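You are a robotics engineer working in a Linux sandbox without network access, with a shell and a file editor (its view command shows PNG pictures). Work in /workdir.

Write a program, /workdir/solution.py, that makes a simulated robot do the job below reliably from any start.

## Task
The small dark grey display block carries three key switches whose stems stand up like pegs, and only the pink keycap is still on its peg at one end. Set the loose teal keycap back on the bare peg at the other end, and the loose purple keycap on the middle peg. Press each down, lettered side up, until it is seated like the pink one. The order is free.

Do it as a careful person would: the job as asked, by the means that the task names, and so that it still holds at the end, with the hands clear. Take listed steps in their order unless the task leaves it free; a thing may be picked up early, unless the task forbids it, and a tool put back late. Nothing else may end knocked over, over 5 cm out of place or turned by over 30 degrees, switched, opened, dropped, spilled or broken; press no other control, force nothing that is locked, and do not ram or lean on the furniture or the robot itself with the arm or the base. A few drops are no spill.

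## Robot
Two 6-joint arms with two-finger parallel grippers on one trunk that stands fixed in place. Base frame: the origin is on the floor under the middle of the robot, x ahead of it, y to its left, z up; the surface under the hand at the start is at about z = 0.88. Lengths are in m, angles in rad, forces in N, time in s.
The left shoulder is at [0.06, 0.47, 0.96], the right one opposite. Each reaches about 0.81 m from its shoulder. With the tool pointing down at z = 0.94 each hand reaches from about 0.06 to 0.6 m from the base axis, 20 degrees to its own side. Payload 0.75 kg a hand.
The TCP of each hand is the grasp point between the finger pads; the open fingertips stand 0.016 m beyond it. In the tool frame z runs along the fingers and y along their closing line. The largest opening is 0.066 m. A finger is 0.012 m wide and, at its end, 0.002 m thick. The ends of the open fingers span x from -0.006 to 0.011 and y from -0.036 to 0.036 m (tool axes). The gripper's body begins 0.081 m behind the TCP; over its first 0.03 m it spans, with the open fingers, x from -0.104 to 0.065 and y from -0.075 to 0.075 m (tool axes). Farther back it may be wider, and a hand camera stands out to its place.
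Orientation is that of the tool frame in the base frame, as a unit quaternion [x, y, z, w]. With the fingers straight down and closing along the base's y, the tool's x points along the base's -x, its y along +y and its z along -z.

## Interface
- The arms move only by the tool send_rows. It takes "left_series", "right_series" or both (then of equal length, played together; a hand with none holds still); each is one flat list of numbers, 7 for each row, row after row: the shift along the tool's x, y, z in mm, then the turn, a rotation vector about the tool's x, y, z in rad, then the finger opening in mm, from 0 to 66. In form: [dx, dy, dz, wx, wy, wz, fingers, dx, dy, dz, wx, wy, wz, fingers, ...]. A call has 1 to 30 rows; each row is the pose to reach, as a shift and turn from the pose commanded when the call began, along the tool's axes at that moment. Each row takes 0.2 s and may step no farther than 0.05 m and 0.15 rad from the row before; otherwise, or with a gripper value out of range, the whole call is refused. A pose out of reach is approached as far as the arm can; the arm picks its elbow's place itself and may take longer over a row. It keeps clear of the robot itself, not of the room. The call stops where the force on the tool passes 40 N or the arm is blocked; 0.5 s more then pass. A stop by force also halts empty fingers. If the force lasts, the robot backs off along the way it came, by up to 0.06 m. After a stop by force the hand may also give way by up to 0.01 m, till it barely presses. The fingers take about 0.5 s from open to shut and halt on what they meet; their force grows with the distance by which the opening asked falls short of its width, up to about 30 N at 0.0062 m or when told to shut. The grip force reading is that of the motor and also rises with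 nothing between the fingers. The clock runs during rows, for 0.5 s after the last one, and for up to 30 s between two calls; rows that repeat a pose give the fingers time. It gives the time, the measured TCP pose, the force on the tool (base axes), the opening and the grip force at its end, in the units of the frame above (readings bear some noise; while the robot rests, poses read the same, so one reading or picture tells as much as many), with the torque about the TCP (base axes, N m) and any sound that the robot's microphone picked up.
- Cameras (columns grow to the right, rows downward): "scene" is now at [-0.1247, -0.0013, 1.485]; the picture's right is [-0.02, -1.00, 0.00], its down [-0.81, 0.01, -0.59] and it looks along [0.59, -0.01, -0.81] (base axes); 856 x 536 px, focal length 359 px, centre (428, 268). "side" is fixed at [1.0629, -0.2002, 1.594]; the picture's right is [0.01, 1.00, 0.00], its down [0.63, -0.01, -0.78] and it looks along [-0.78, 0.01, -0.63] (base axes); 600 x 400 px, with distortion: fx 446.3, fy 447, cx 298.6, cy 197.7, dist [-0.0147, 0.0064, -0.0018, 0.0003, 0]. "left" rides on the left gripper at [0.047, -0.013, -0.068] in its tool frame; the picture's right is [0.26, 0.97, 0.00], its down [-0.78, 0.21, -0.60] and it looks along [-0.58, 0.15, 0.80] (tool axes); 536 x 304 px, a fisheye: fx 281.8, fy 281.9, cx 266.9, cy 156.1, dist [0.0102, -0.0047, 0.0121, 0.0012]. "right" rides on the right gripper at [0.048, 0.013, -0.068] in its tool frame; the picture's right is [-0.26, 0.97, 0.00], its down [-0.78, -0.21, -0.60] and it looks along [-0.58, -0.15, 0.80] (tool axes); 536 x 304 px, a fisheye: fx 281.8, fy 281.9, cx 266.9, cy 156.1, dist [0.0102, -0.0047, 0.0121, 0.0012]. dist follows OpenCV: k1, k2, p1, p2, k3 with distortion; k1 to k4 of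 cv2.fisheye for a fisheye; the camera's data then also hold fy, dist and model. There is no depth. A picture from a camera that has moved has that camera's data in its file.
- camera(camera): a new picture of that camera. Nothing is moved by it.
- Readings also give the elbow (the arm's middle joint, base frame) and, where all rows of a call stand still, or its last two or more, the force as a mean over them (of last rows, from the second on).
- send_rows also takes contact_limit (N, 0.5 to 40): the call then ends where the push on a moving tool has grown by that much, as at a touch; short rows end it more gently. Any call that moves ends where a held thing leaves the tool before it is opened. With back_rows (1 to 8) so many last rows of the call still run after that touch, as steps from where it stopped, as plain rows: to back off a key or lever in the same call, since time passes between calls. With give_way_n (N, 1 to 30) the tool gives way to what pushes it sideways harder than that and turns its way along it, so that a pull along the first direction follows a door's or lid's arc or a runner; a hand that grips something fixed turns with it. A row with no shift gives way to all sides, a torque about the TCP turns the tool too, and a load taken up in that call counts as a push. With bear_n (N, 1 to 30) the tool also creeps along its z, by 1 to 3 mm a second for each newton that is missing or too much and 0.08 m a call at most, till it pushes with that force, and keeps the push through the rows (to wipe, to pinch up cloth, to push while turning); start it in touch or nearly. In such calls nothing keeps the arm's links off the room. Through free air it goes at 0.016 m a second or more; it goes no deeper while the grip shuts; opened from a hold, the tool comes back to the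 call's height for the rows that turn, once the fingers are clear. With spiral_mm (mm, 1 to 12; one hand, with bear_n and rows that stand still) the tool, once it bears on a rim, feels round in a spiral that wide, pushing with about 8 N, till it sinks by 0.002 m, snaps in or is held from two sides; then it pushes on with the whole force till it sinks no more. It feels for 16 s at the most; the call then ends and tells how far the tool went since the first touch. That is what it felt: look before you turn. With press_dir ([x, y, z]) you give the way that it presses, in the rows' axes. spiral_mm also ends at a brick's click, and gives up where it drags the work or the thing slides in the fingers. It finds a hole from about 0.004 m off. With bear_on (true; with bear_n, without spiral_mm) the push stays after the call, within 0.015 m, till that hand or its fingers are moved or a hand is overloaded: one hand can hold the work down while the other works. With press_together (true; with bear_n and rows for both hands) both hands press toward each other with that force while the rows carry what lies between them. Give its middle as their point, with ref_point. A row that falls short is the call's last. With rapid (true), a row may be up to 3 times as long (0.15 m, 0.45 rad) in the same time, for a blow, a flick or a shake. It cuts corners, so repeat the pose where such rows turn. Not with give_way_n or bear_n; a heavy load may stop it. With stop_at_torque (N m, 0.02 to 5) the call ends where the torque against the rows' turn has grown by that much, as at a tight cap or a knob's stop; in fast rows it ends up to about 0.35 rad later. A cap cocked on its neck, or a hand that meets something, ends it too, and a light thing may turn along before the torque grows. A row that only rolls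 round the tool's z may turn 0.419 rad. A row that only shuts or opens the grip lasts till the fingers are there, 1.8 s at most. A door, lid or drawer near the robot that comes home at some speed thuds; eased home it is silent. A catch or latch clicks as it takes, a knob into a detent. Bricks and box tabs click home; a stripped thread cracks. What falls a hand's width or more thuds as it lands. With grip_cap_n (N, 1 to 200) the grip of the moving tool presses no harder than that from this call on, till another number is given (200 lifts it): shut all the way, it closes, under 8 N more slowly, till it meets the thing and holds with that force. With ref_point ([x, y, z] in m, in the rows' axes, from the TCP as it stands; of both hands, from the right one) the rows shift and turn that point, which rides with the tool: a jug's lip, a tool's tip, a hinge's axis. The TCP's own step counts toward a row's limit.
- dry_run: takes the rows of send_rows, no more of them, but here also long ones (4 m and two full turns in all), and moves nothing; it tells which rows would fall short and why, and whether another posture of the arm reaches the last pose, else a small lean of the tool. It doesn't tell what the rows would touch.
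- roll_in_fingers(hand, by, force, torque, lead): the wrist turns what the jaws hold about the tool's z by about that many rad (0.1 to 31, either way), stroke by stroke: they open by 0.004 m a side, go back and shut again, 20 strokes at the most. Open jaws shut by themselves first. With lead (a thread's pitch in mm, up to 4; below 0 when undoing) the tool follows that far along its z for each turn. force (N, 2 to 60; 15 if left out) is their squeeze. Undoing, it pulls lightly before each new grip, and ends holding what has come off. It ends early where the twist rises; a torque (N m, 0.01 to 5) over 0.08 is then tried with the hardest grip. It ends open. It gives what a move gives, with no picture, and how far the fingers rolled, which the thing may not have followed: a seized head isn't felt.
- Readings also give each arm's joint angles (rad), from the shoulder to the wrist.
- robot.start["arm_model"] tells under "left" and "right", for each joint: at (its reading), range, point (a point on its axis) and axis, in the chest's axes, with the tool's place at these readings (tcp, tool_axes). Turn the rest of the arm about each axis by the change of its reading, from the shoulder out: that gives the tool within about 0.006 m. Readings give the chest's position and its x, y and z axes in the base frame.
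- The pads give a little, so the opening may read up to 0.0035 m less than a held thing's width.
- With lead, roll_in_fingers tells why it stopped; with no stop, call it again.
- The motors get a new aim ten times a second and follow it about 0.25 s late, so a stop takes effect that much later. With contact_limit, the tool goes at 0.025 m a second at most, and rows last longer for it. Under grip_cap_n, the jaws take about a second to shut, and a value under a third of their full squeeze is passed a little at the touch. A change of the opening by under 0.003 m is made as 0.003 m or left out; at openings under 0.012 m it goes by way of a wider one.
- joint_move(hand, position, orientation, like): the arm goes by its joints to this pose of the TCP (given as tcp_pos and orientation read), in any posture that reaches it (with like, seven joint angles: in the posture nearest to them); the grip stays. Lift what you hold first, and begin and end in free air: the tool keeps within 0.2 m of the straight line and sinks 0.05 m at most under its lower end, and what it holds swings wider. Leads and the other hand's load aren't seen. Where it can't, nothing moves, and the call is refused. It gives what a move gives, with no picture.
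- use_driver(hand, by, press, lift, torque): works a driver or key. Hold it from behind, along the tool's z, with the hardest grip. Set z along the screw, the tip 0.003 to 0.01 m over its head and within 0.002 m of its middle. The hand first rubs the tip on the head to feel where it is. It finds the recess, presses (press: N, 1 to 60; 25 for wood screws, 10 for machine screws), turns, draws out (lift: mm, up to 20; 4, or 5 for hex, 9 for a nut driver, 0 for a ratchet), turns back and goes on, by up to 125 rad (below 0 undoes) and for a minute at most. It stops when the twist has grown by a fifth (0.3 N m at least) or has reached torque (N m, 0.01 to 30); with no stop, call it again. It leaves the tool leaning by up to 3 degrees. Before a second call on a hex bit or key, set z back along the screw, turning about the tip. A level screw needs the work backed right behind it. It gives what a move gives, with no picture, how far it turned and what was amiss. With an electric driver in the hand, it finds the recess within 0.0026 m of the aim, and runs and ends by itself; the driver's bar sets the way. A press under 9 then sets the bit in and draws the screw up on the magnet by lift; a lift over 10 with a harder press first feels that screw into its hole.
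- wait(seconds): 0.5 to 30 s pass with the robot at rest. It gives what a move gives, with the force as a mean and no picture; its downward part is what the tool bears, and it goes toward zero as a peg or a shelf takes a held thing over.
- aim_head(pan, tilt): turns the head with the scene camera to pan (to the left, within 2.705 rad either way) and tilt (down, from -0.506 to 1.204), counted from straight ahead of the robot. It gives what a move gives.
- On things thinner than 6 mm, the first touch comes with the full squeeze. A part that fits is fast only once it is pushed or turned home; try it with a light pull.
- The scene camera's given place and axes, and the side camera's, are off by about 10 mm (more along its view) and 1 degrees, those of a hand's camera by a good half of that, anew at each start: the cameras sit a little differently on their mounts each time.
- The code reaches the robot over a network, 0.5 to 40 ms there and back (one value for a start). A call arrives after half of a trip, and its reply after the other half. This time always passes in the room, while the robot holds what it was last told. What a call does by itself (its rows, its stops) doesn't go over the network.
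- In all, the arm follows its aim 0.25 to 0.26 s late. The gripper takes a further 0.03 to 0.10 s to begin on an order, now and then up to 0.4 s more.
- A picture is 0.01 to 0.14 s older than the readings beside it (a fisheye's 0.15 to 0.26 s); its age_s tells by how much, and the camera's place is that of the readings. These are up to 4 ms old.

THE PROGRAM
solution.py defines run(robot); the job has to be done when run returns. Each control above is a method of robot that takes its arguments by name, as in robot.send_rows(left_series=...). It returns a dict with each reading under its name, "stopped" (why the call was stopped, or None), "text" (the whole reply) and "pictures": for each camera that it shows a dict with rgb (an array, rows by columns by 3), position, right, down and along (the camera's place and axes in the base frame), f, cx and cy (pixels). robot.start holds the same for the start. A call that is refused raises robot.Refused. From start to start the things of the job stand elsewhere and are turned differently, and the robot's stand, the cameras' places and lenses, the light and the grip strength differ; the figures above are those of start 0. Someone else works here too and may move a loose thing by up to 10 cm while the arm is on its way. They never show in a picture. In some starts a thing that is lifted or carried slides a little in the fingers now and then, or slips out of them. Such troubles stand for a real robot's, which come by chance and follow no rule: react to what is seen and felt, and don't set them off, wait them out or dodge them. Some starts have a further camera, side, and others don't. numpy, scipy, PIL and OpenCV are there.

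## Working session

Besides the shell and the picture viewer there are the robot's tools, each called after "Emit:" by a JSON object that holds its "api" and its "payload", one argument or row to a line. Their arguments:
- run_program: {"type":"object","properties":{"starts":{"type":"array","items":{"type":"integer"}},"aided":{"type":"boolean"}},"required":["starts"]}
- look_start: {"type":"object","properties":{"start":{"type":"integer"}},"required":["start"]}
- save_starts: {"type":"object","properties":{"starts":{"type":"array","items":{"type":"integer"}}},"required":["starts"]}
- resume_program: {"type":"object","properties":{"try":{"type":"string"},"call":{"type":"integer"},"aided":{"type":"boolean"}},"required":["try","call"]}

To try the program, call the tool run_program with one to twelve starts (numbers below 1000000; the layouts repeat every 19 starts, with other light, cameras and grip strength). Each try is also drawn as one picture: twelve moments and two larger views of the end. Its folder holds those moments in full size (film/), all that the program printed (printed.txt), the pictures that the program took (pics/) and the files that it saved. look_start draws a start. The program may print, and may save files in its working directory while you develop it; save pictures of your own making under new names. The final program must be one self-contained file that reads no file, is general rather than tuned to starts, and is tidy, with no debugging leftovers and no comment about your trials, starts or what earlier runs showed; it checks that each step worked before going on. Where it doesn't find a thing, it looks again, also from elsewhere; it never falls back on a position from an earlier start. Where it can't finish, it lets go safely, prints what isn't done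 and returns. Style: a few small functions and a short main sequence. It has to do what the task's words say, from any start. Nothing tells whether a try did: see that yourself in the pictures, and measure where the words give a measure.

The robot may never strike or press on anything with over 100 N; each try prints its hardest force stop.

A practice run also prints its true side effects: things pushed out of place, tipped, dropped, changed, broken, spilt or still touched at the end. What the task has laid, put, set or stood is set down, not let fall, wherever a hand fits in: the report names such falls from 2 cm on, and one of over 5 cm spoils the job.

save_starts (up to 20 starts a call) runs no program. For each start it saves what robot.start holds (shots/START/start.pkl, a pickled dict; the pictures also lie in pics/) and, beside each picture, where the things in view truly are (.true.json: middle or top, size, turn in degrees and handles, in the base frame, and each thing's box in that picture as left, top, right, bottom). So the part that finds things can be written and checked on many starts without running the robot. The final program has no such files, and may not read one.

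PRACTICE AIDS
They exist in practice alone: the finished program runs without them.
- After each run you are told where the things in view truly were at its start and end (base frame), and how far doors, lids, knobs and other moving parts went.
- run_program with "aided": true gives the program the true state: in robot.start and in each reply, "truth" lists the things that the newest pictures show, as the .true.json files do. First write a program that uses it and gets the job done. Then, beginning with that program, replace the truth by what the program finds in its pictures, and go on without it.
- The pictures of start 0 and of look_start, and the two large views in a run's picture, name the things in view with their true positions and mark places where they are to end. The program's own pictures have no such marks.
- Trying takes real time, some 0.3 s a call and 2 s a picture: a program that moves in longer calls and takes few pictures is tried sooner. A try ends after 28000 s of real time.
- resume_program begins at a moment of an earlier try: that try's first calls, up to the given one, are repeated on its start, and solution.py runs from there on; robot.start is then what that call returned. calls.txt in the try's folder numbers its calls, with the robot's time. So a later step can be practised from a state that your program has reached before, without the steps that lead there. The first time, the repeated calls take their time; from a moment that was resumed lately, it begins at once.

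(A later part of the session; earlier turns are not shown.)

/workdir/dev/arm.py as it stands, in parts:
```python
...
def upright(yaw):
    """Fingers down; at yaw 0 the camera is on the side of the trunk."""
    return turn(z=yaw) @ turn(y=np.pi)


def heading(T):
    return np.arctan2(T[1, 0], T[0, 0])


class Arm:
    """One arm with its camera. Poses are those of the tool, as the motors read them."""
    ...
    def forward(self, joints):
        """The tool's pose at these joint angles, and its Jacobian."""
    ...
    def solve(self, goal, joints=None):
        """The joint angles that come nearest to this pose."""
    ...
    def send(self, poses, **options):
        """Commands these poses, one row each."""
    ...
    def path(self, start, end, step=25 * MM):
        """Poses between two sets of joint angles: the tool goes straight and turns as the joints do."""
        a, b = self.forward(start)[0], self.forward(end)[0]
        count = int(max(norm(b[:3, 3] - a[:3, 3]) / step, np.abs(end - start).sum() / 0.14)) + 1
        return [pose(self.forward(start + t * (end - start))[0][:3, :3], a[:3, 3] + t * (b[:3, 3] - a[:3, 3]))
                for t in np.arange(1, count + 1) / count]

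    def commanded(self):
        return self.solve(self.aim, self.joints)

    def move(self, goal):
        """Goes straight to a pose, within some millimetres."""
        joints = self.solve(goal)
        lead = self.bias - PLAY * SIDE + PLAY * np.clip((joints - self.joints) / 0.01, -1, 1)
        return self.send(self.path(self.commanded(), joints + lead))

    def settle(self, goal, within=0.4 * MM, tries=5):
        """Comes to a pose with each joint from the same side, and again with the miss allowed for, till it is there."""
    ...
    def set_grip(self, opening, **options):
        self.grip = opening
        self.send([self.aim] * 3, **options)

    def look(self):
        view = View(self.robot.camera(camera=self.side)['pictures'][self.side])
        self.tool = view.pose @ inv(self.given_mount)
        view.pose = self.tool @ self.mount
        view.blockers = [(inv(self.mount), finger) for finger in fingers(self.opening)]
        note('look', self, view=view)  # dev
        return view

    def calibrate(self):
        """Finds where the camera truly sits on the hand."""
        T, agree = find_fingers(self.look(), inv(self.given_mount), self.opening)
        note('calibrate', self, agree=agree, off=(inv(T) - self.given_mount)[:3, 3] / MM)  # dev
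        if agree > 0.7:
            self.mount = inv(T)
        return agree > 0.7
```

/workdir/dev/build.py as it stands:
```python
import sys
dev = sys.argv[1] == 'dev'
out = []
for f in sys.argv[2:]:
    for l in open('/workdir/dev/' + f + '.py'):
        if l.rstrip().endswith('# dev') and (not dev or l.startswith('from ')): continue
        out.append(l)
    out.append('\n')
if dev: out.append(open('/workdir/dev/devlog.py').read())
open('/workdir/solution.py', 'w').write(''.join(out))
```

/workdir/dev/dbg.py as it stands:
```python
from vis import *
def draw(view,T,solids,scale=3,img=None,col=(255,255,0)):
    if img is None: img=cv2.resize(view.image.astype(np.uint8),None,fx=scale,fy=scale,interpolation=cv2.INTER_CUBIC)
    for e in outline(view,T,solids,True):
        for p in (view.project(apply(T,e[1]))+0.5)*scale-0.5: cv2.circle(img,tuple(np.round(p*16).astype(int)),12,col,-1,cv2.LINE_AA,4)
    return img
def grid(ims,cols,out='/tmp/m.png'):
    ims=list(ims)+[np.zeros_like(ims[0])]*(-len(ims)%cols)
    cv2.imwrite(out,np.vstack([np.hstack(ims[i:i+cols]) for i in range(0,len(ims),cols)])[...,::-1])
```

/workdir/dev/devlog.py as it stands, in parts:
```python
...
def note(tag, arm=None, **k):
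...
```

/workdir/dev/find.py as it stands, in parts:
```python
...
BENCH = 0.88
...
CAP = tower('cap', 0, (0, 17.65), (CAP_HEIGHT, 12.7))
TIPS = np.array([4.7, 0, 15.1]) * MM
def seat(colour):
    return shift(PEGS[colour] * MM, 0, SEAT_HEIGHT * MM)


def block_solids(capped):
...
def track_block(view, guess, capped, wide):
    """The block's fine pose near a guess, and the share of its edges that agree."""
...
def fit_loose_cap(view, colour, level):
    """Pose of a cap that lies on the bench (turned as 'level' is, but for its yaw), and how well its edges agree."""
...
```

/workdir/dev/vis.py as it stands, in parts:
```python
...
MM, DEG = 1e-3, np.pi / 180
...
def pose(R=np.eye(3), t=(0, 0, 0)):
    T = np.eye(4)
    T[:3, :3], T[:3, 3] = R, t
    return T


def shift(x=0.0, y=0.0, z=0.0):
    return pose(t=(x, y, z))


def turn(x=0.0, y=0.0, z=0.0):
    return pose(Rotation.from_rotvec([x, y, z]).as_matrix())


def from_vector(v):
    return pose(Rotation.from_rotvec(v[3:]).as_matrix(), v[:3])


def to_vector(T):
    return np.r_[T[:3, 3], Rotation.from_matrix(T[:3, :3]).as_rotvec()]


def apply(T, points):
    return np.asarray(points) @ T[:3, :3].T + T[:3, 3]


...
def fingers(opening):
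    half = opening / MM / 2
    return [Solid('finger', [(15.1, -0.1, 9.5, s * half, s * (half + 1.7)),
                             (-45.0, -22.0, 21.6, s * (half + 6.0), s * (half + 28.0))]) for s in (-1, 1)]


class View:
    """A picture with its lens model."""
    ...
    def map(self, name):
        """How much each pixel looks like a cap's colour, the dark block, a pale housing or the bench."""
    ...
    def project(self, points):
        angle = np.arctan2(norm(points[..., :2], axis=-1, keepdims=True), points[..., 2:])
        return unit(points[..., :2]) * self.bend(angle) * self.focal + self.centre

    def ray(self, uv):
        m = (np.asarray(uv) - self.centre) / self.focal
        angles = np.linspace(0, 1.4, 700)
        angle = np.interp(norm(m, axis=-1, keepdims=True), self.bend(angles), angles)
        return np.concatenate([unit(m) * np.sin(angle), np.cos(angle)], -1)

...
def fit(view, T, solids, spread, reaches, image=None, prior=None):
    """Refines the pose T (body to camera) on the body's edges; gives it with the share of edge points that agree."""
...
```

View /workdir/start0/pics/000_scene.png

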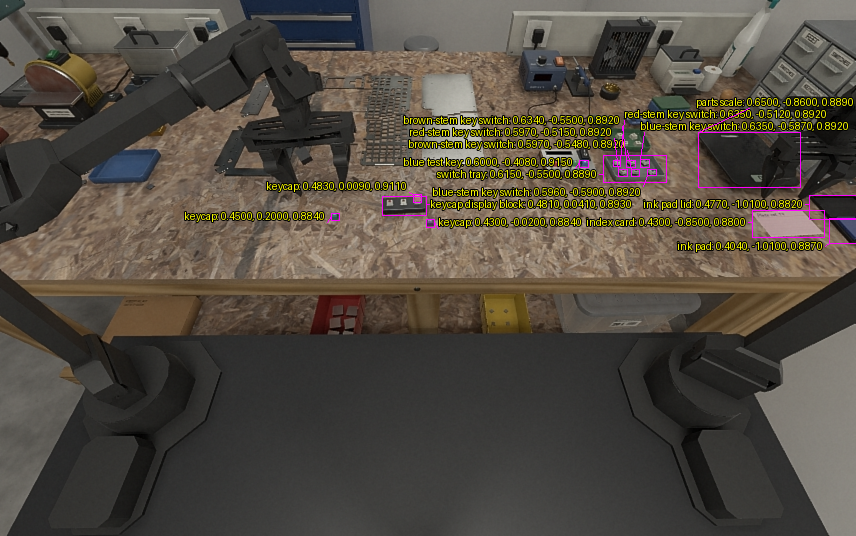

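```bash
cd /workdir/dev; cat > load.py <<'EOF'
import pickle, numpy as np
from arm import *
def load(run):
    import glob
    return pickle.load(open(glob.glob('/workdir/runs/%s*/log.pkl'%run)[0],'rb'))
def view_of(e):
    d=e['view']; P=d['pose']
    pic=dict(rgb=d['rgb'],right=P[:3,0],down=P[:3,1],along=P[:3,2],position=P[:3,3],f=d['focal'][0],fy=d['focal'][1],cx=d['centre'][0],cy=d['centre'][1],dist=d['fisheye'],model='fisheye' if d['fisheye'] is not None else None)
    v=View(pic)
    if 'mount' in e and d['fisheye'] is not None: v.blockers=[(inv(e['mount']),f) for f in fingers(e['opening'])]
    return v
def show(T): 
    v=to_vector(T); return '%s %s'%(np.round(v[:3]/MM,2),np.round(v[3:]/DEG,2))
np.set_printoptions(suppress=True,linewidth=160)
EOF
cat > t1.py <<'EOF'
from load import *
from dbg import *
import time
L=load('007')
GR=turn(y=np.pi)@shift(*-TIPS)
block=shift(.319,.061,.88)@turn(z=-79*DEG)
ims=[]
for i in (26,28,30,35,37,40,43):
    e=L[i]; v=view_of(e)
    t=time.time()
    T,ag=fit(v,inv(e['mount'])@inv(GR),[CAP],np.r_[2*MM,0.5*MM,2*MM,1*DEG,4*DEG,1*DEG],(6,4,2.5,2,1.5))
    held=e['mount']@T
    print(i,'held',show(GR@held),round(ag,2))
    img=draw(v,T,[CAP],2,col=(255,0,0))
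    v.blockers.append((T,CAP))
    if i>=30:
        B,ag=track_block(v,block,['pink'],True)
        print('   block',show(inv(block)@B),round(ag,2),round(time.time()-t,2))
        img=draw(v,inv(v.pose)@B,block_solids(['pink']),2,img)
    ims.append(img[:,140:940])
grid(ims[1:],2)
EOF
python3 t1.py
```

```text
26 held [-0.76 -0.62  2.03] [ 2.68  4.31 -1.77] 0.76
28 held [-0.5  -0.17  2.35] [ 0.54 -1.58 -2.08] 0.7
30 held [-0.55 -0.15  2.26] [ 0.27 -1.13 -1.57] 0.69
   block [ 0.64  0.06 -2.61] [0.98 1.09 0.86] 0.86 0.65
35 held [-0.62 -0.18  2.49] [ 0.54 -1.2  -1.7 ] 0.66
   block [-1.32  3.04 -3.13] [0.88 1.27 0.42] 0.83 0.64
37 held [-0.52 -0.06  1.92] [ 0.43  1.1  -1.3 ] 0.63
   block [-2.84  4.98 -2.15] [ 1.4   2.21 -0.77] 0.79 0.31
40 held [-0.46 -0.08  1.8 ] [ 0.31  0.82 -1.63] 0.6
   block [-5.53  7.57 -7.73] [ 4.18 10.09  2.58] 0.51 0.28
43 held [-0.6  -0.17  2.09] [ 0.54  0.72 -1.69] 0.66
   block [-4.54  7.58 -8.41] [5.03 9.48 2.56] 0.46 0.31
```

View /tmp/m.png

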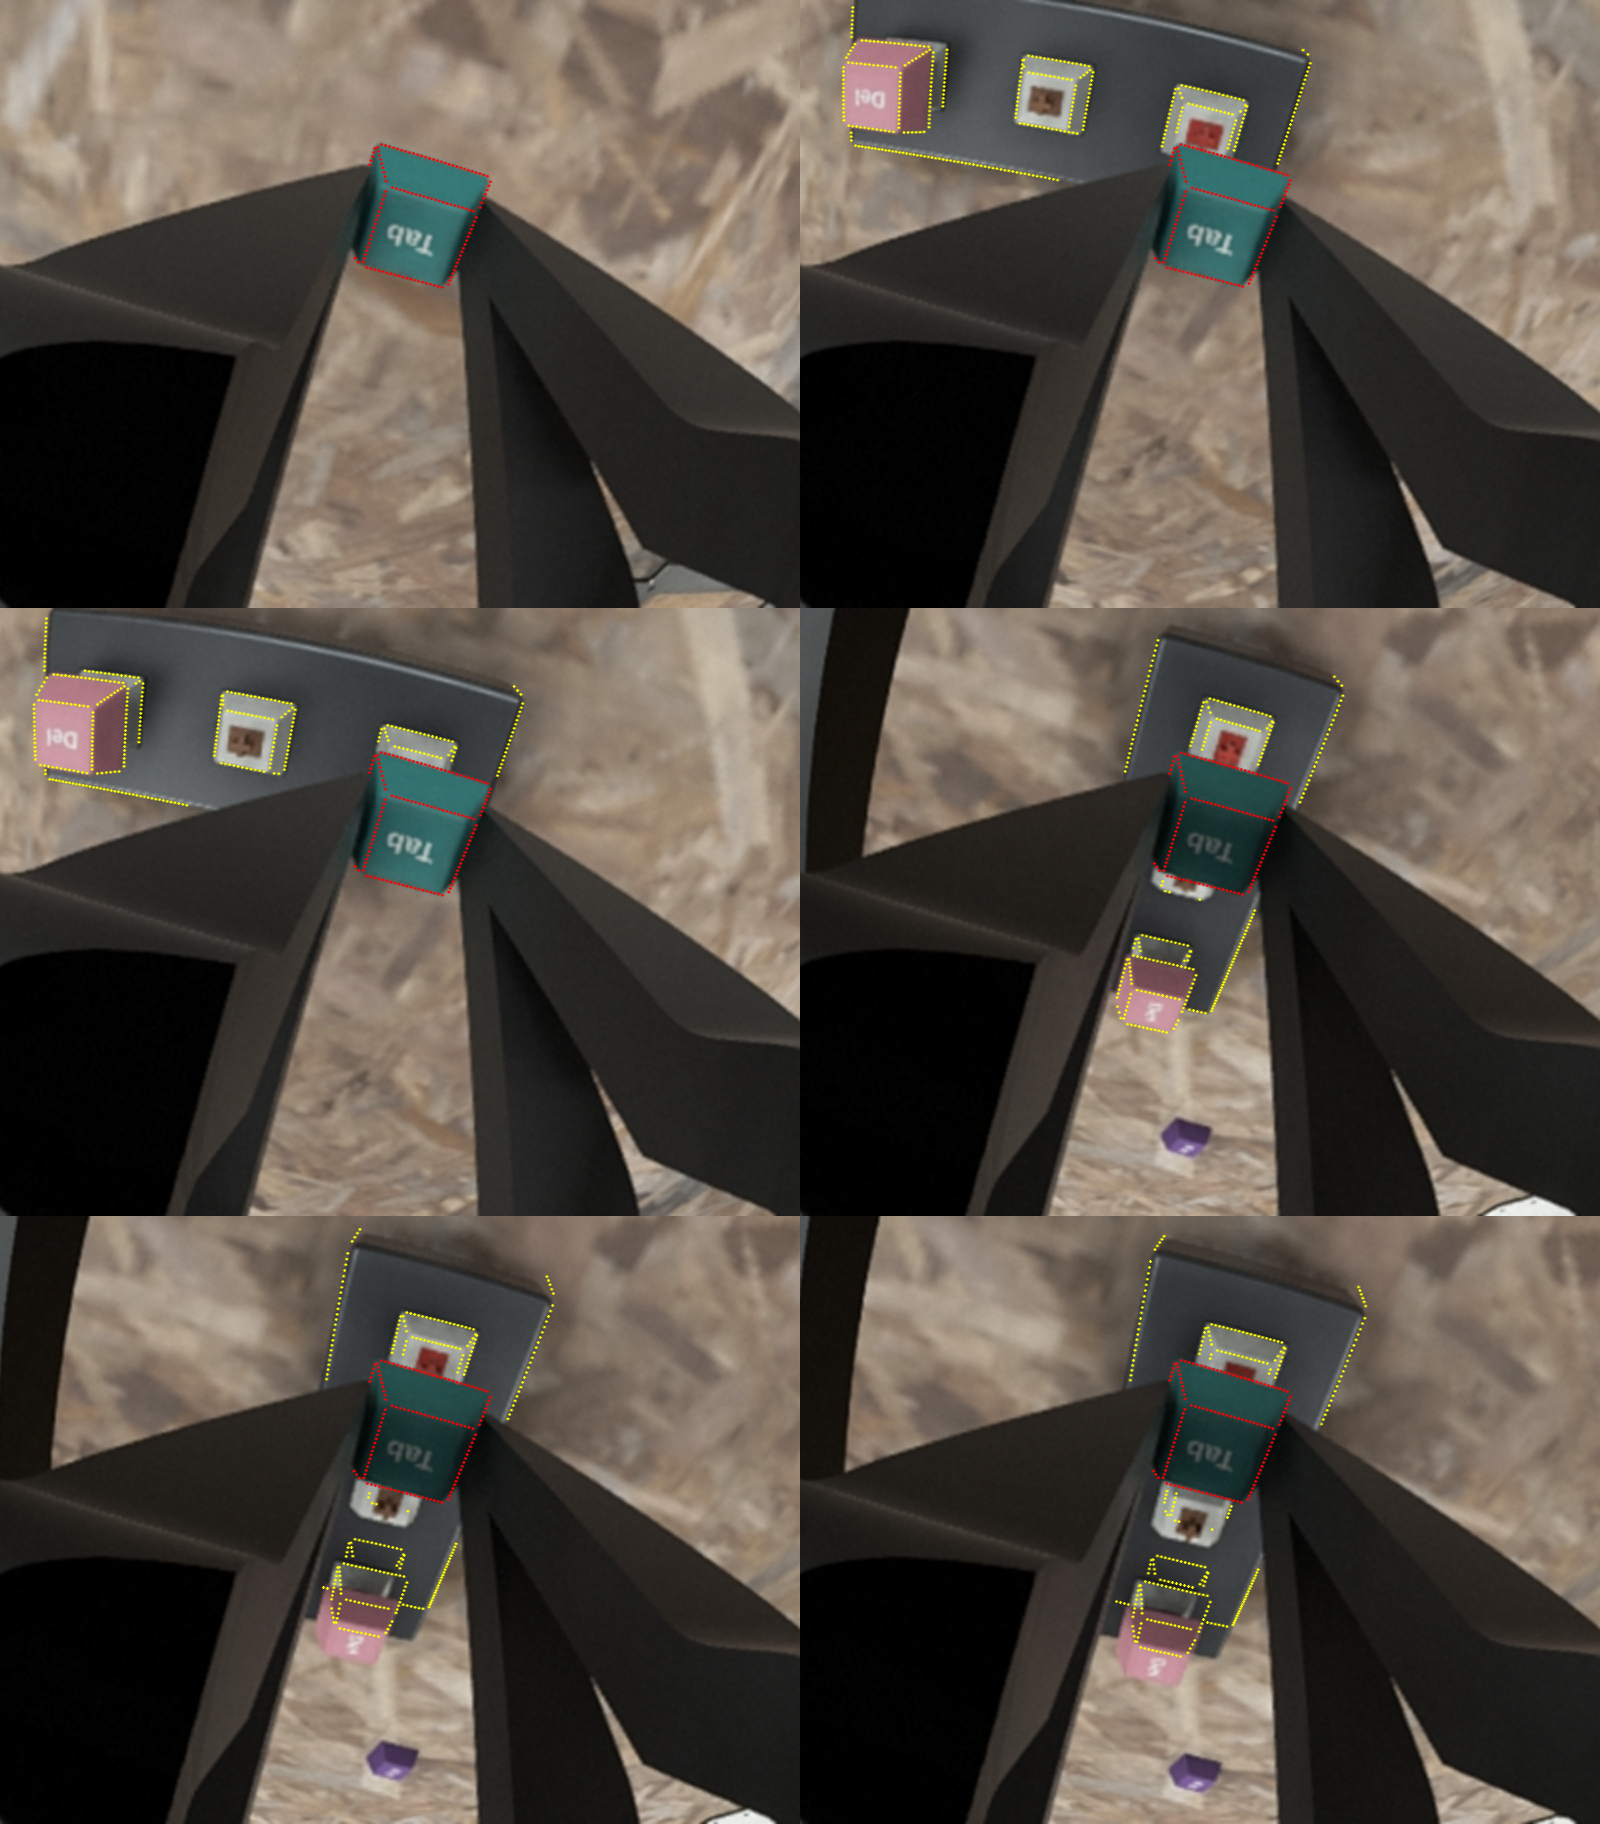

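```bash
cd /workdir/dev; cat > t2.py <<'EOF'
from load import *
from dbg import *
L=load('007')
GR=turn(y=np.pi)@shift(*-TIPS)
ims=[]
for i in (23,26,28,43):
    e=L[i]; v=view_of(e)
    v.image=np.clip(255*(v.image/255)**0.6,0,255)
    T=inv(e['mount'])@inv(GR)@shift(-.5*MM,-.1*MM,0)
    img=draw(v,T,[CAP],8,col=(255,0,0))
    ims.append(img[50*8:160*8,230*8:330*8])
grid(ims,2)
EOF
python3 t2.py
```

```text
(no output)
```

View /tmp/m.png

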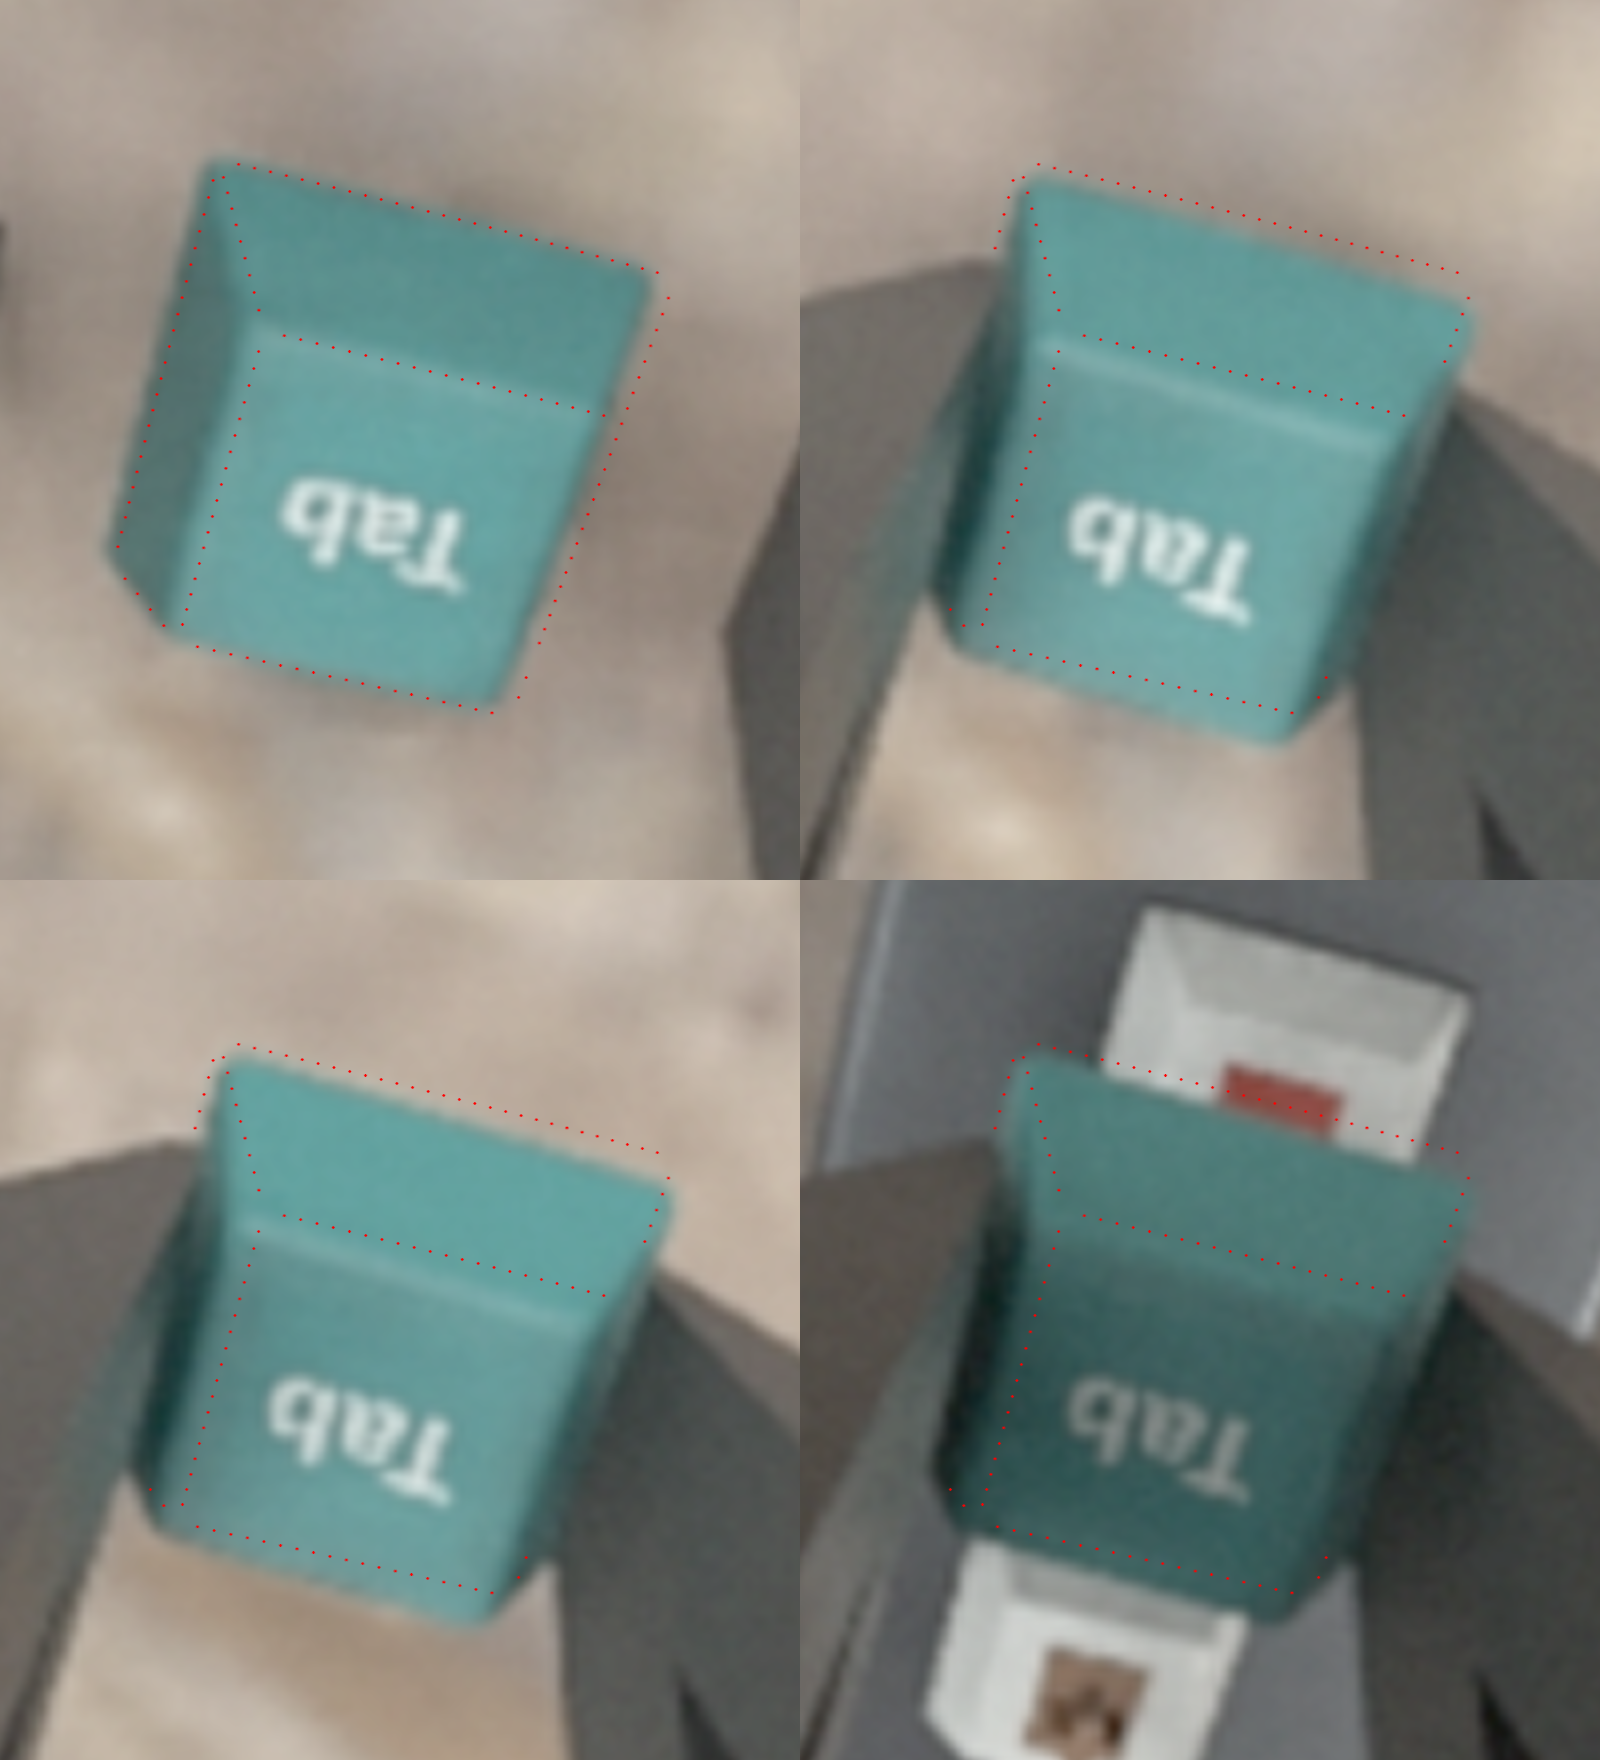

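```bash
cd /workdir/dev; cat > t3.py <<'EOF'
from load import *
L=load('007')
st=pickle.load(open('/workdir/shots/1/start.pkl','rb'))
class R: start=st
arm=Arm(R,'left')
D=[];Tq=[]
for e in L:
    if e['tag']=='send' and e['side']=='left':
        q=e['joints']; qa=arm.solve(e['aim'],q); J=arm.forward(q)[1]
        w=np.r_[e['reply']['left_ft_force'],e['reply']['left_moment']]
        tau=J.T@w
        D.append(qa-q);Tq.append(tau)
        print(np.round((qa-q)*1000,1),np.round(tau,2))
D=np.array(D);Tq=np.array(Tq)
for j in range(6):
    p=np.polyfit(D[:,j],Tq[:,j],1); print(j,p,np.std(np.polyval(p,D[:,j])-Tq[:,j]))
print(st['arm_model']['left'])
print(st['text'][:1500])
EOF
python3 t3.py
```

```text
[ -3.9  13.5 -15.    1.6  -4.   -1.1] [0.57 1.71 5.81 0.2  4.04 0.02]
[-1.9  7.6 -9.6 -4.3 -0.8  2. ] [0.4  1.41 5.58 0.24 3.76 0.05]
[ 1.  -7.6  3.3 -5.3 -3.1  2.9] [-0.18 -0.18 -0.15  0.02 -0.13  0.01]
[ 0.7 -5.7  2.  -3.2 -3.9  4.5] [ 0.01  1.38  3.08  0.12  1.42 -0.01]
[-0.4 -3.6 -1.7 -3.1  1.5 -1. ] [-0.14  0.65  1.86  0.    0.96 -0.04]
[-0.8 -6.   0.7 -1.4 -4.1  3.5] [-0.46  1.14  2.33 -0.09  0.94 -0.  ]
[ 0.4 -6.4  1.1 -6.2 -1.7  1. ] [-0.43  0.84  1.81 -0.12  0.68 -0.01]
[ 0.5 17.1  2.6 -3.  -2.9  2.1] [-0.09 -2.45  1.41  0.11  2.05  0.01]
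[-2.  16.   4.4 -4.7 -2.3  0.1] [ 0.26 -2.12  1.17  0.28  1.65  0.03]
[ -1.2 -29.6  -7.6  -1.6   2.8  -2.7] [-0.59  3.42  2.42 -0.11 -0.1   0.02]
[  3.5 -24.5   3.4   2.   -2.9   8.2] [ 0.1  -0.85 -5.63 -0.09 -3.53 -0.08]
[-0.6 -5.7  2.   2.6 -4.4  0.1] [-0.38  0.31  0.34 -0.25  0.16 -0.04]
[-0.8 -2.5 -3.   0.2  2.   1.4] [0.2  0.52 1.26 0.1  0.72 0.  ]
[ 3.2  4.7 -2.5 -0.9 -0.6 -4.6] [-0.07  1.35  5.27  0.01  3.06  0.04]
[-2.2 -7.4  6.1  3.8 -5.5 -3.5] [ 0.27 -0.92 -1.98  0.15 -0.73  0.03]
[-2.7 -6.   2.2  1.  -0.6 -4.8] [ 0.93 -0.22 -0.24  0.26 -0.34 -0.02]
0 [-92.54304047  -0.01577208] 0.35135113246606786
1 [-46.73376057   0.24041718] 1.3144181088921252
2 [-359.88264222    1.26158679] 1.952186211747124
3 [-4.41709262  0.04666016] 0.14939731274892706
4 [35.53290791  0.98182265] 1.7895463479560099
5 [-4.42563468  0.00250682] 0.028117650087172107
{'at': [0.86149, 0.03857, 0.0, 1.36258, -0.00017, 1.75231, 0.86027], 'range': [[-3.05433, 3.05433], [-1.81514, 1.22173], [0.0, 0.0], [0.03491, 3.10669], [-3.05433, 3.05433], [-1.8326, 2.19911], [-3.05433, 3.05433]], 'point': [[0.06, 0.47, -0.048], [0.06, 0.47, 0.0], [0.06, 0.47, 0.0], [0.1063, 0.4161, 0.2975], [0.2347, 0.2665, 0.3313], [0.2989, 0.1917, 0.3482], [0.2981, 0.1927, 0.2434]], 'axis': [[0.0, 0.0, -1.0], [0.7588, 0.6513, 0.0], [0.0, 0.0, 0.0], [0.7588, 0.6513, 0.0], [-0.642, 0.7479, -0.1689], [0.7588, 0.6513, 0.0001], [0.0076, -0.0091, 0.9999]], 'slides': [False, False, False, False, False, False, False], 'tcp': [0.2974, 0.1935, 0.1484], 'tool_axes': [[-1.0, 0.0003, 0.0068], [0.0004, 1.0, 0.0091], [-0.0068, 0.0091, -0.9999]]}
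clock: 0.0
left_tcp_pos: [0.2976, 0.1936, 1.1083]
left_orientation: [0.0, 1.0, 0.004, -0.003]
left_ft_force: [0.5, -0.3, 0.0]
left_moment: [-0.03, -0.01, -0.01]
left_opening: 0.0659
left_gripper_force: 0.0
left_joint angles: [0.862, 0.038, 0.0, 1.363, 0.0, 1.752, 0.86]
left_elbow: [0.1061, 0.416, 1.2569]
right_tcp_pos: [0.2827, -0.0649, 1.0564]
right_orientation: [0.0, 1.0, -0.006, -0.003]
right_ft_force: [0.1, 0.1, -0.3]
right_moment: [-0.02, 0.02, 0.0]
right_opening: 0.0659
right_gripper_force: 0.1
right_joint angles: [1.068, 0.384, 0.0, 1.052, -0.002, 1.719, 1.068]
right_elbow: [0.1409, -0.323, 1.216]
chest position: [-0.0, 0.0002, 0.9601]
chest axes: [[1.0, -0.0002, 0.0], [0.0002, 1.0, 0.0], [0.0, 0.0, 1.0]]
head pan, tilt: [-0.222, 0.853]
```

```bash
cd /workdir/dev; cat > t4.py <<'EOF'
from load import *
from scipy.optimize import least_squares
L=load('007')
def rel(i,j):
    a,b=view_of(L[i]),view_of(L[j])
    ga,gb=[cv2.cvtColor(v.image.astype(np.uint8),cv2.COLOR_RGB2GRAY) for v in (a,b)]
    m=((a.map('bench')>.8)&(b.map('bench')>.8)&(a.light>-.5)&(b.light>-.5)).astype(np.uint8); m=cv2.erode(m,np.ones((15,15),np.uint8))
    p=cv2.goodFeaturesToTrack(ga,300,.01,6,mask=m); q,s,_=cv2.calcOpticalFlowPyrLK(ga,gb,p,None,winSize=(15,15))
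    p,q=p[s>0],q[s>0]
    r=a.ray(p)@a.pose[:3,:3].T; X=a.pose[:3,3]+r*((.8796-a.pose[2,3])/r[:,2])[:,None]
    Xt=apply(inv(L[i]['tool']),X)
    f=lambda x:(b.project(apply(inv(L[j]['mount'])@inv(from_vector(x)),Xt))-q).ravel()
    s=least_squares(f,np.zeros(6),loss='cauchy',f_scale=.3,x_scale=[1e-3]*3+[1e-2]*3)
    print(i,j,len(p),'seen',show(from_vector(s.x)),'read',show(inv(L[i]['tool'])@L[j]['tool']),np.median(np.abs(s.fun)))
rel(21,23);rel(23,26)
EOF
python3 t4.py
```

```text
21 23 230 seen [-0.36  1.38  4.13] [-0.84  0.14 -0.09] read [-0.04  1.04  3.89] [-0.45  0.21  0.07] 6.348430342019057
23 26 219 seen [ 0.32 -1.55  0.06] [ 0.22 -0.11  0.11] read [ 0.46 -1.74  0.01] [0.17 0.04 0.06] 12.07138085354029
```

```bash
cd /workdir/dev; cat > x2.py <<'EOF'
def truth(reply):
    T=reply['truth']
    b=[t for t in T if t['name']=='keycap display block'][0]
    caps=sorted([t for t in T if t['name']=='keycap' and t['centre'][2]<0.89],key=lambda t:t['centre'][1])
    P=lambda t:shift(*t['centre'][:2],BENCH)@turn(z=t['yaw']*DEG)
    return P(b),{'teal':P(caps[-1]),'purple':P(caps[0])}
def square(T,yaw):
    return T@turn(z=np.round(((yaw-heading(T)+np.pi)%(2*np.pi)-np.pi)/(np.pi/2))*np.pi/2)
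def lower(arm,dz):
    J=arm.forward(arm.joints)[1]; q=arm.commanded()
    e=np.zeros(6); e[1]=1
    goal=q+e*(arm.joints[1]+arm.bias[1]-q[1]+dz/-J[2,1])
    arm.send(arm.path(q,goal,4*MM)+[arm.forward(goal)[0]])
def more(arm,dz):
    J=arm.forward(arm.joints)[1]; q=arm.commanded()
    goal=q.copy(); goal[1]+=dz/-J[2,1]
    arm.send(arm.path(q,goal,4*MM)+[arm.forward(goal)[0]]*2)
GR=turn(y=np.pi)@shift(*-TIPS)
def measure(arm,block,held,yaw,wide):
    v=arm.look()
    T,a1=fit(v,inv(arm.mount)@held,[CAP],np.r_[2*MM,0.5*MM,2*MM,1*DEG,4*DEG,2*DEG],(4,2.5,2,1.5),prior=inv(arm.mount)@inv(GR)@shift(z=1.5*MM))
    held=arm.mount@T; v.blockers.append((T,CAP))
    block,a2=track_block(v,block,['pink'],wide)
    s=square(block@seat('teal'),yaw)
    e=to_vector(inv(s)@arm.tool@held); h=to_vector(GR@held)
    note('rel',arm,block=block,held=held,a=np.array([a1,a2]),e=np.r_[e[:3]/MM,e[3:]/DEG],h=np.r_[h[:3]/MM,h[3:]/DEG],b=block[:3,3]/MM)
    return block,held,s,e
def pick(arm,cap):
    arm.move(cap@shift(z=.06)@GR); arm.set_grip(32)
    for h in (.02,.012):
        v=arm.look(); T,agree=fit_loose_cap(v,'teal',cap); cap=square(T,0); note('cap',arm,T=cap,agree=agree,v=to_vector(cap)[:3]/MM,r=to_vector(cap)[3:]/DEG)
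        arm.settle(cap@shift(z=h)@GR,1*MM)
    v=arm.look(); T,agree=fit_loose_cap(v,'teal',cap); cap=square(T,0)
    arm.settle(cap@shift(z=.004)@GR,1*MM)
    lower(arm,.006); 
    v=arm.look(); T,agree=fit_loose_cap(v,'teal',cap); cap=square(T,0); held=inv(arm.tool)@cap
    note('cap',arm,T=cap,agree=agree,v=to_vector(GR@held)[:3]/MM,r=to_vector(GR@held)[3:]/DEG)
    arm.set_grip(0); arm.look()
    arm.move(shift(z=.05)@arm.tool)
    return held
def run(robot):
    block,caps=truth(robot.start)
    left,right=Arm(robot,'left'),Arm(robot,'right')
    right.move(shift(.33,-.33,1.05)@upright(0))
    arm=left; arm.calibrate()
    held=pick(arm,square(caps['teal'],0))
    s=square(block@seat('teal'),0)
    arm.move(s@shift(z=.022)@inv(held))
    block,held,s,e=measure(arm,block,held,0,True)
    for h in (10,4,4,4):
        arm.settle(s@shift(z=h*MM)@inv(held),(1 if h>5 else .4)*MM)
        block,held,s,e=measure(arm,block,held,0,False)
        if h<5 and norm(e[:2])<.4*MM: break
    lower(arm,.004)
    block,held,s,e=measure(arm,block,held,0,False)
    for k in range(6):
        more(arm,.004)
        note('text',text=arm.reply['text'])
        block,held,s,e=measure(arm,block,held,0,False)
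    more(arm,-.022)
    block,held,s,e=measure(arm,block,held,0,False)
    arm.set_grip(28); arm.look()
    arm.move(shift(z=.05)@arm.tool); arm.look()
EOF
cd ..; python3 dev/build.py dev vis find arm x2
```

```text
(no output)
```

Emit:
{"api": "run_program", "payload": {
  "starts": [1],
  "aided": true
}}

```text
start 1: the program ran to its end; ended at 64 s after 56 calls; force stops 0; side effects: cap holder/cap tipped; picture: runs/008_start1/film.png
truly, at the start (base frame, m): keycap display block middle [0.319, 0.061, 0.893], turned -79.0 degrees; keycap middle [0.325, 0.03, 0.911], turned -79.0 degrees; keycap middle [0.38, -0.07, 0.884], turned -90.0 degrees; keycap middle [0.4, 0.15, 0.884], turned -90.0 degrees; divider strip middle [0.65, 0.193, 0.881], turned -91.0 degrees; red test key middle [0.55, -0.386, 0.915], slid to -0.0 (shut 0.0, open 0.004)
truly, at the end (base frame, m): keycap display block middle [0.319, 0.063, 0.893], turned -80.0 degrees; keycap middle [0.314, 0.085, 0.906], turned -78.0 degrees; keycap middle [0.325, 0.031, 0.911], turned -80.0 degrees; keycap middle [0.38, -0.07, 0.884], turned -90.0 degrees; red test key middle [0.55, -0.386, 0.915], slid to -0.0 (shut 0.0, open 0.004); yellow test key middle [0.55, -0.41, 0.915], slid to -0.0 (shut 0.0, open 0.004); green test key middle [0.55, -0.434, 0.915], slid to -0.0 (shut 0.0, open 0.004); blue test key middle [0.55, -0.458, 0.915], slid to -0.0 (shut 0.0, open 0.004); key tester middle [0.58, -0.43, 0.894], turned -90.0 degrees; key tester switch middle [0.598, -0.474, 0.908], turned to 9.0 degrees (shut 9.0, open -9.0); red-stem key switch middle [0.584, -0.562, 0.892], turned -91.0 degrees; number-pad switch plate middle [0.7, 0.044, 0.881], turned -89.0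 degrees; divider strip middle [0.65, 0.193, 0.881], turned -91.0 degrees; switch tray middle [0.565, -0.6, 0.889], turned -88.0 degrees; blue-stem key switch middle [0.546, -0.64, 0.892], turned -71.0 degrees; keycap middle [0.667, -0.571, 0.888], turned -82.0 degrees
truly, parts that move: red test key slides from 0 (shut) to 4 (open) mm: -0 at the start, -0 to -0 on the way, -0 at the end; blue test key slides from 0 (shut) to 4 (open) mm: -0 at the start, -0 to -0 on the way, -0 at the end; yellow test key slides from 0 (shut) to 4 (open) mm: -0 at the start, -0 to -0 on the way, -0 at the end; green test key slides from 0 (shut) to 4 (open) mm: -0 at the start, -0 to -0 on the way, -0 at the end; key tester switch turns from 9 (shut) to -9 (open) degrees: 9 at the start, 9 to 9 on the way, 9 at the end
```

```bash
cd /workdir; grep -v "look\|settle" runs/008_start1/log.txt | cut -c1-260; cat > dev/lm.py <<'EOF'
from load import *
from dbg import *
import sys
L=load(sys.argv[1]); cols=int(sys.argv[2]); sc=float(sys.argv[3]); crop=list(map(int,sys.argv[4].split(','))) if sys.argv[4]!='-' else None
idx=[i for i,e in enumerate(L) if 'view' in e]
sel=eval('idx[%s]'%sys.argv[5]) if ':' in sys.argv[5] else list(map(int,sys.argv[5].split(',')))
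ims=[]
for i in sel:
    im=L[i]['view']['rgb']
    if im.shape[0]!=304: im=cv2.resize(im,(536,304))
    if crop: im=im[crop[1]:crop[3],crop[0]:crop[2]]
    im=cv2.resize((255*(im/255)**.75).astype(np.uint8),None,fx=sc,fy=sc,interpolation=cv2.INTER_CUBIC)
    cv2.putText(im,str(i),(4,16),0,.55,(255,255,0),1); ims.append(im)
grid(ims,cols)
EOF
cd dev; python3 lm.py 008 4 1.8 130,10,350,170 -15:
```

```text
0 send r t4.6 p[329.0, -331.2, 1053.3] lag[1.0, 0.8, -2.8] F[11.9, 7.4, 5.6] op65.9 g0.1  
2 calibrate {agree: 1.0, off: [-6.04, -0.1, 5.06]}
3 send l t7.1 p[404.2, 149.9, 956.7] lag[-3.3, 0.6, 1.7] F[-7.0, 4.7, 1.1] op65.9 g0.1  
4 send l t8.4 p[405.2, 149.5, 956.8] lag[-2.3, 0.2, 1.8] F[-9.0, 6.9, -1.3] op32.0 g0.1  
6 cap {agree: 0.94, v: [402.38, 153.26, 879.57], r: [1.89, 1.19, 0.82]}
7 send l t10.3 p[407.1, 151.6, 917.4] lag[-1.1, -0.3, -2.3] F[-3.9, 3.2, -1.9] op32.0 g0.0  
9 send l t12.0 p[408.5, 152.4, 915.7] lag[-0.2, 0.1, -2.0] F[-1.5, 1.1, -1.4] op32.0 g0.1  
12 cap {agree: 0.93, v: [401.36, 151.69, 879.32], r: [2.14, 1.28, 0.71]}
13 send l t14.0 p[406.3, 150.2, 906.5] lag[-0.8, -0.4, -2.2] F[-5.5, 5.4, -2.6] op32.0 g0.0  
16 send l t15.9 p[405.5, 150.4, 899.1] lag[-1.6, -0.4, -1.8] F[1.4, -1.0, 1.5] op32.0 g0.1  
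18 send l t17.4 p[405.0, 150.8, 894.7] lag[-0.8, -1.2, 6.5] F[-3.1, 3.2, 6.9] op31.8 g0.1  
20 cap {agree: 0.95, v: [0.98, -0.51, 0.06], r: [0.16, -0.85, 0.42]}
21 send l t18.9 p[405.0, 149.5, 894.6] lag[-0.8, -2.5, 6.4] F[-4.6, 3.8, 6.1] op16.2 g32.0  
23 send l t20.1 p[404.6, 149.6, 939.0] lag[-2.0, -0.1, -16.3] F[-1.8, 0.8, -7.9] op16.2 g31.9  
24 send l t22.0 p[318.6, 94.0, 940.7] lag[2.6, 0.8, -10.2] F[11.9, -15.4, 1.2] op16.2 g32.2  
26 rel {a: [0.76, 0.85], e: [3.33, 0.49, 23.01, -0.59, 0.32, -3.73], h: [0.89, -1.47, 2.26, 0.67, -1.4, -2.19], b: [318.86, 60.68, 877.35]}
27 send l t24.3 p[316.2, 93.9, 927.3] lag[-0.4, 0.4, -2.3] F[-3.4, 5.2, -1.9] op16.2 g31.7  
29 send l t26.0 p[316.5, 93.3, 928.1] lag[0.5, 0.2, -1.9] F[5.4, -8.1, 2.1] op16.2 g32.0  
31 send l t27.8 p[314.0, 93.2, 927.6] lag[-1.2, 0.1, -2.1] F[-7.3, 10.4, -3.7] op16.2 g32.3  
33 send l t29.5 p[316.0, 93.8, 928.2] lag[-0.2, 0.6, -1.6] F[-2.9, 5.4, -2.4] op16.2 g31.9  
36 rel {a: [0.74, 0.8], e: [-3.13, -0.87, 11.13, 1.07, 5.33, 0.39], h: [0.59, -1.31, 2.22, 1.5, 3.86, -2.63], b: [322.22, 62.18, 876.7]}
37 send l t32.0 p[318.5, 94.4, 921.6] lag[0.2, -0.3, -1.4] F[4.8, -5.5, 2.9] op16.2 g32.2  
39 send l t33.9 p[317.6, 95.3, 921.8] lag[-0.3, 0.0, -0.9] F[2.2, -3.7, 2.7] op16.2 g32.1  
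42 rel {a: [0.72, 0.8], e: [0.83, 1.16, 3.19, -0.64, -4.67, 0.46], h: [0.99, -1.42, 2.02, 0.84, -0.71, -2.53], b: [321.88, 61.16, 877.65]}
43 send l t36.3 p[318.1, 93.8, 921.1] lag[-0.5, -0.4, -2.1] F[0.3, -0.7, -0.9] op16.2 g31.6  
45 send l t38.0 p[318.5, 94.6, 922.0] lag[-0.2, 0.2, -2.0] F[-0.1, -0.5, -0.7] op16.2 g31.8  
47 send l t39.8 p[318.5, 94.0, 922.4] lag[-0.1, -0.1, -1.7] F[5.2, -9.7, 3.8] op16.2 g32.2  
50 rel {a: [0.71, 0.77], e: [-0.93, -1.63, 5.32, -0.2, -1.06, 0.46], h: [0.76, -1.52, 2.58, 0.89, -1.42, -2.79], b: [322.14, 62.67, 876.55]}
51 send l t41.9 p[319.8, 95.1, 920.6] lag[0.3, -0.7, -1.7] F[5.6, -8.0, 4.2] op16.2 g32.3  
53 send l t43.6 p[319.9, 96.9, 920.7] lag[0.7, 0.6, -1.6] F[0.4, 1.0, -0.2] op16.2 g31.9  
55 send l t45.4 p[318.9, 94.8, 920.6] lag[0.1, -0.7, -1.7] F[4.6, -5.1, 3.0] op16.2 g32.3  
57 send l t47.1 p[320.2, 97.0, 920.8] lag[1.1, 0.9, -1.5] F[-3.8, 7.5, -3.3] op16.2 g31.6  
59 send l t48.9 p[318.4, 95.5, 921.1] lag[-0.1, 0.2, -1.0] F[-4.6, 5.8, -2.2] op16.2 g32.2  
62 rel {a: [0.72, 0.77], e: [-0.74, -0.61, 3.57, -0.27, 0.39, 0.06], h: [0.87, -1.48, 2.23, 0.78, -1.02, -2.48], b: [322.06, 63.52, 876.87]}
63 send l t50.5 p[318.7, 95.4, 920.0] lag[0.8, -0.7, 8.6] F[-2.4, 4.5, 7.8] op16.2 g32.2  
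65 rel {a: [0.75, 0.75], e: [-1.2, -0.92, 3.77, 0.57, -0.46, 0.53], h: [0.52, -1.53, 3.27, 1.07, -1.65, -2.16], b: [322.28, 63.28, 876.65]}
66 send l t52.0 p[318.3, 94.7, 917.9] lag[0.6, -1.8, 10.5] F[-2.7, 4.3, 8.7] op16.2 g32.3  
67 text {text: "clock: 52.0\nleft_tcp_pos: [0.3183, 0.0947, 0.9179]\nleft_orientation: [-0.117, 0.993, 0.004, -0.006]\nleft_ft_force: [-2.7, 4.3, 8.7]\nleft_mean force: [-3.02, 4.52, 9.45]\nleft_moment: [0.39, 0.26, 0.05]\nleft_opening: 0.0162\nleft_gripper_fo
69 rel {a: [0.57, 0.77], e: [-3.17, -1.77, 3.28, -0.52, 4.43, -0.1], h: [-1.24, -2.0, 5.01, 0.52, 2.69, -2.78], b: [322.08, 63.19, 876.79]}
70 send l t53.5 p[318.0, 94.2, 917.4] lag[0.6, -2.7, 14.0] F[-5.2, 5.4, 11.7] op16.2 g31.7  
71 text {text: "clock: 53.5\nleft_tcp_pos: [0.318, 0.0942, 0.9174]\nleft_orientation: [-0.117, 0.993, 0.003, -0.006]\nleft_ft_force: [-5.2, 5.4, 11.7]\nleft_mean force: [-4.77, 7.04, 11.29]\nleft_moment: [0.29, 0.25, 0.0]\nleft_opening: 0.0162\nleft_gripper_fo
73 rel {a: [0.63, 0.76], e: [-2.56, -1.86, 1.16, 0.56, 2.63, 0.11], h: [-0.14, -1.5, 3.5, 1.66, 0.88, -2.58], b: [322.13, 63.33, 876.89]}
74 send l t55.1 p[318.6, 93.3, 917.0] lag[1.5, -4.0, 17.6] F[-1.9, 2.2, 15.2] op16.2 g32.2  
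75 text {text: "clock: 55.1\nleft_tcp_pos: [0.3186, 0.0933, 0.917]\nleft_orientation: [-0.116, 0.993, 0.002, -0.006]\nleft_ft_force: [-1.9, 2.2, 15.2]\nleft_mean force: [-2.28, 2.77, 15.4]\nleft_moment: [0.22, 0.43, 0.04]\nleft_opening: 0.0162\nleft_gripper_fo
77 rel {a: [0.64, 0.79], e: [-2.42, -2.97, 0.9, 0.05, 3.04, -0.02], h: [-0.26, -1.55, 3.57, 1.3, 1.27, -2.68], b: [322.21, 63.41, 877.07]}
78 send l t56.5 p[319.0, 92.2, 915.8] lag[2.2, -5.5, 20.3] F[-7.7, 9.6, 13.5] op16.0 g32.3  
79 text {text: "clock: 56.5\nleft_tcp_pos: [0.319, 0.0922, 0.9158]\nleft_orientation: [-0.116, 0.993, 0.004, -0.007]\nleft_ft_force: [-7.7, 9.6, 13.5]\nleft_mean force: [-7.18, 9.22, 13.73]\nleft_moment: [-0.44, -0.14, 0.06]\nleft_opening: 0.016\nleft_gripper_
81 rel {a: [0.52, 0.79], e: [-2.74, -4.52, 0.82, 0.42, 8.55, 0.14], h: [-0.85, -1.94, 4.29, 1.58, 6.79, -2.45], b: [322.11, 63.43, 876.79]}
82 send l t57.9 p[319.1, 92.3, 915.6] lag[2.6, -5.9, 24.1] F[-2.7, 3.3, 21.4] op16.0 g32.1  
83 text {text: "clock: 57.9\nleft_tcp_pos: [0.3191, 0.0923, 0.9156]\nleft_orientation: [-0.116, 0.993, 0.004, -0.007]\nleft_ft_force: [-2.7, 3.3, 21.4]\nleft_mean force: [-2.45, 1.94, 21.42]\nleft_moment: [0.17, 0.27, 0.02]\nleft_opening: 0.016\nleft_gripper_f
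85 rel {a: [0.46, 0.75], e: [-2.25, -4.44, -0.24, -0.53, 5.97, 0.15], h: [-0.32, -1.97, 3.58, 0.52, 4.25, -2.49], b: [322.19, 63.33, 876.94]}
86 send l t59.4 p[319.2, 92.3, 915.3] lag[3.1, -6.4, 27.7] F[-9.1, 12.4, 19.0] op16.0 g31.8  
87 text {text: "clock: 59.4\nleft_tcp_pos: [0.3192, 0.0923, 0.9153]\nleft_orientation: [-0.116, 0.993, 0.005, -0.007]\nleft_ft_force: [-9.1, 12.4, 19.0]\nleft_mean force: [-6.11, 8.84, 21.51]\nleft_moment: [-0.39, -0.12, -0.03]\nleft_opening: 0.016\nleft_gripp
89 rel {a: [0.49, 0.76], e: [-1.99, -4.23, -0.74, 0.34, 6.36, 1.32], h: [-0.2, -1.85, 3.42, 1.17, 4.5, -1.29], b: [322.27, 63.27, 877.06]}
90 send l t61.8 p[319.0, 92.1, 916.0] lag[1.2, -4.2, 6.7] F[4.0, -7.1, 8.9] op16.0 g31.9  
92 rel {a: [0.51, 0.75], e: [-2.06, -4.65, -0.49, -0.24, 6.75, 1.02], h: [-0.27, -2.0, 3.18, 0.89, 5.04, -1.43], b: [321.9, 63.41, 877.16]}
93 send l t63.3 p[318.3, 93.2, 915.0] lag[0.5, -3.1, 5.7] F[1.5, -3.9, 4.8] op28.2 g0.2  
95 send l t64.5 p[318.2, 93.5, 959.5] lag[-0.0, 1.0, -15.2] F[0.6, 0.9, -8.8] op28.0 g0.1  
```

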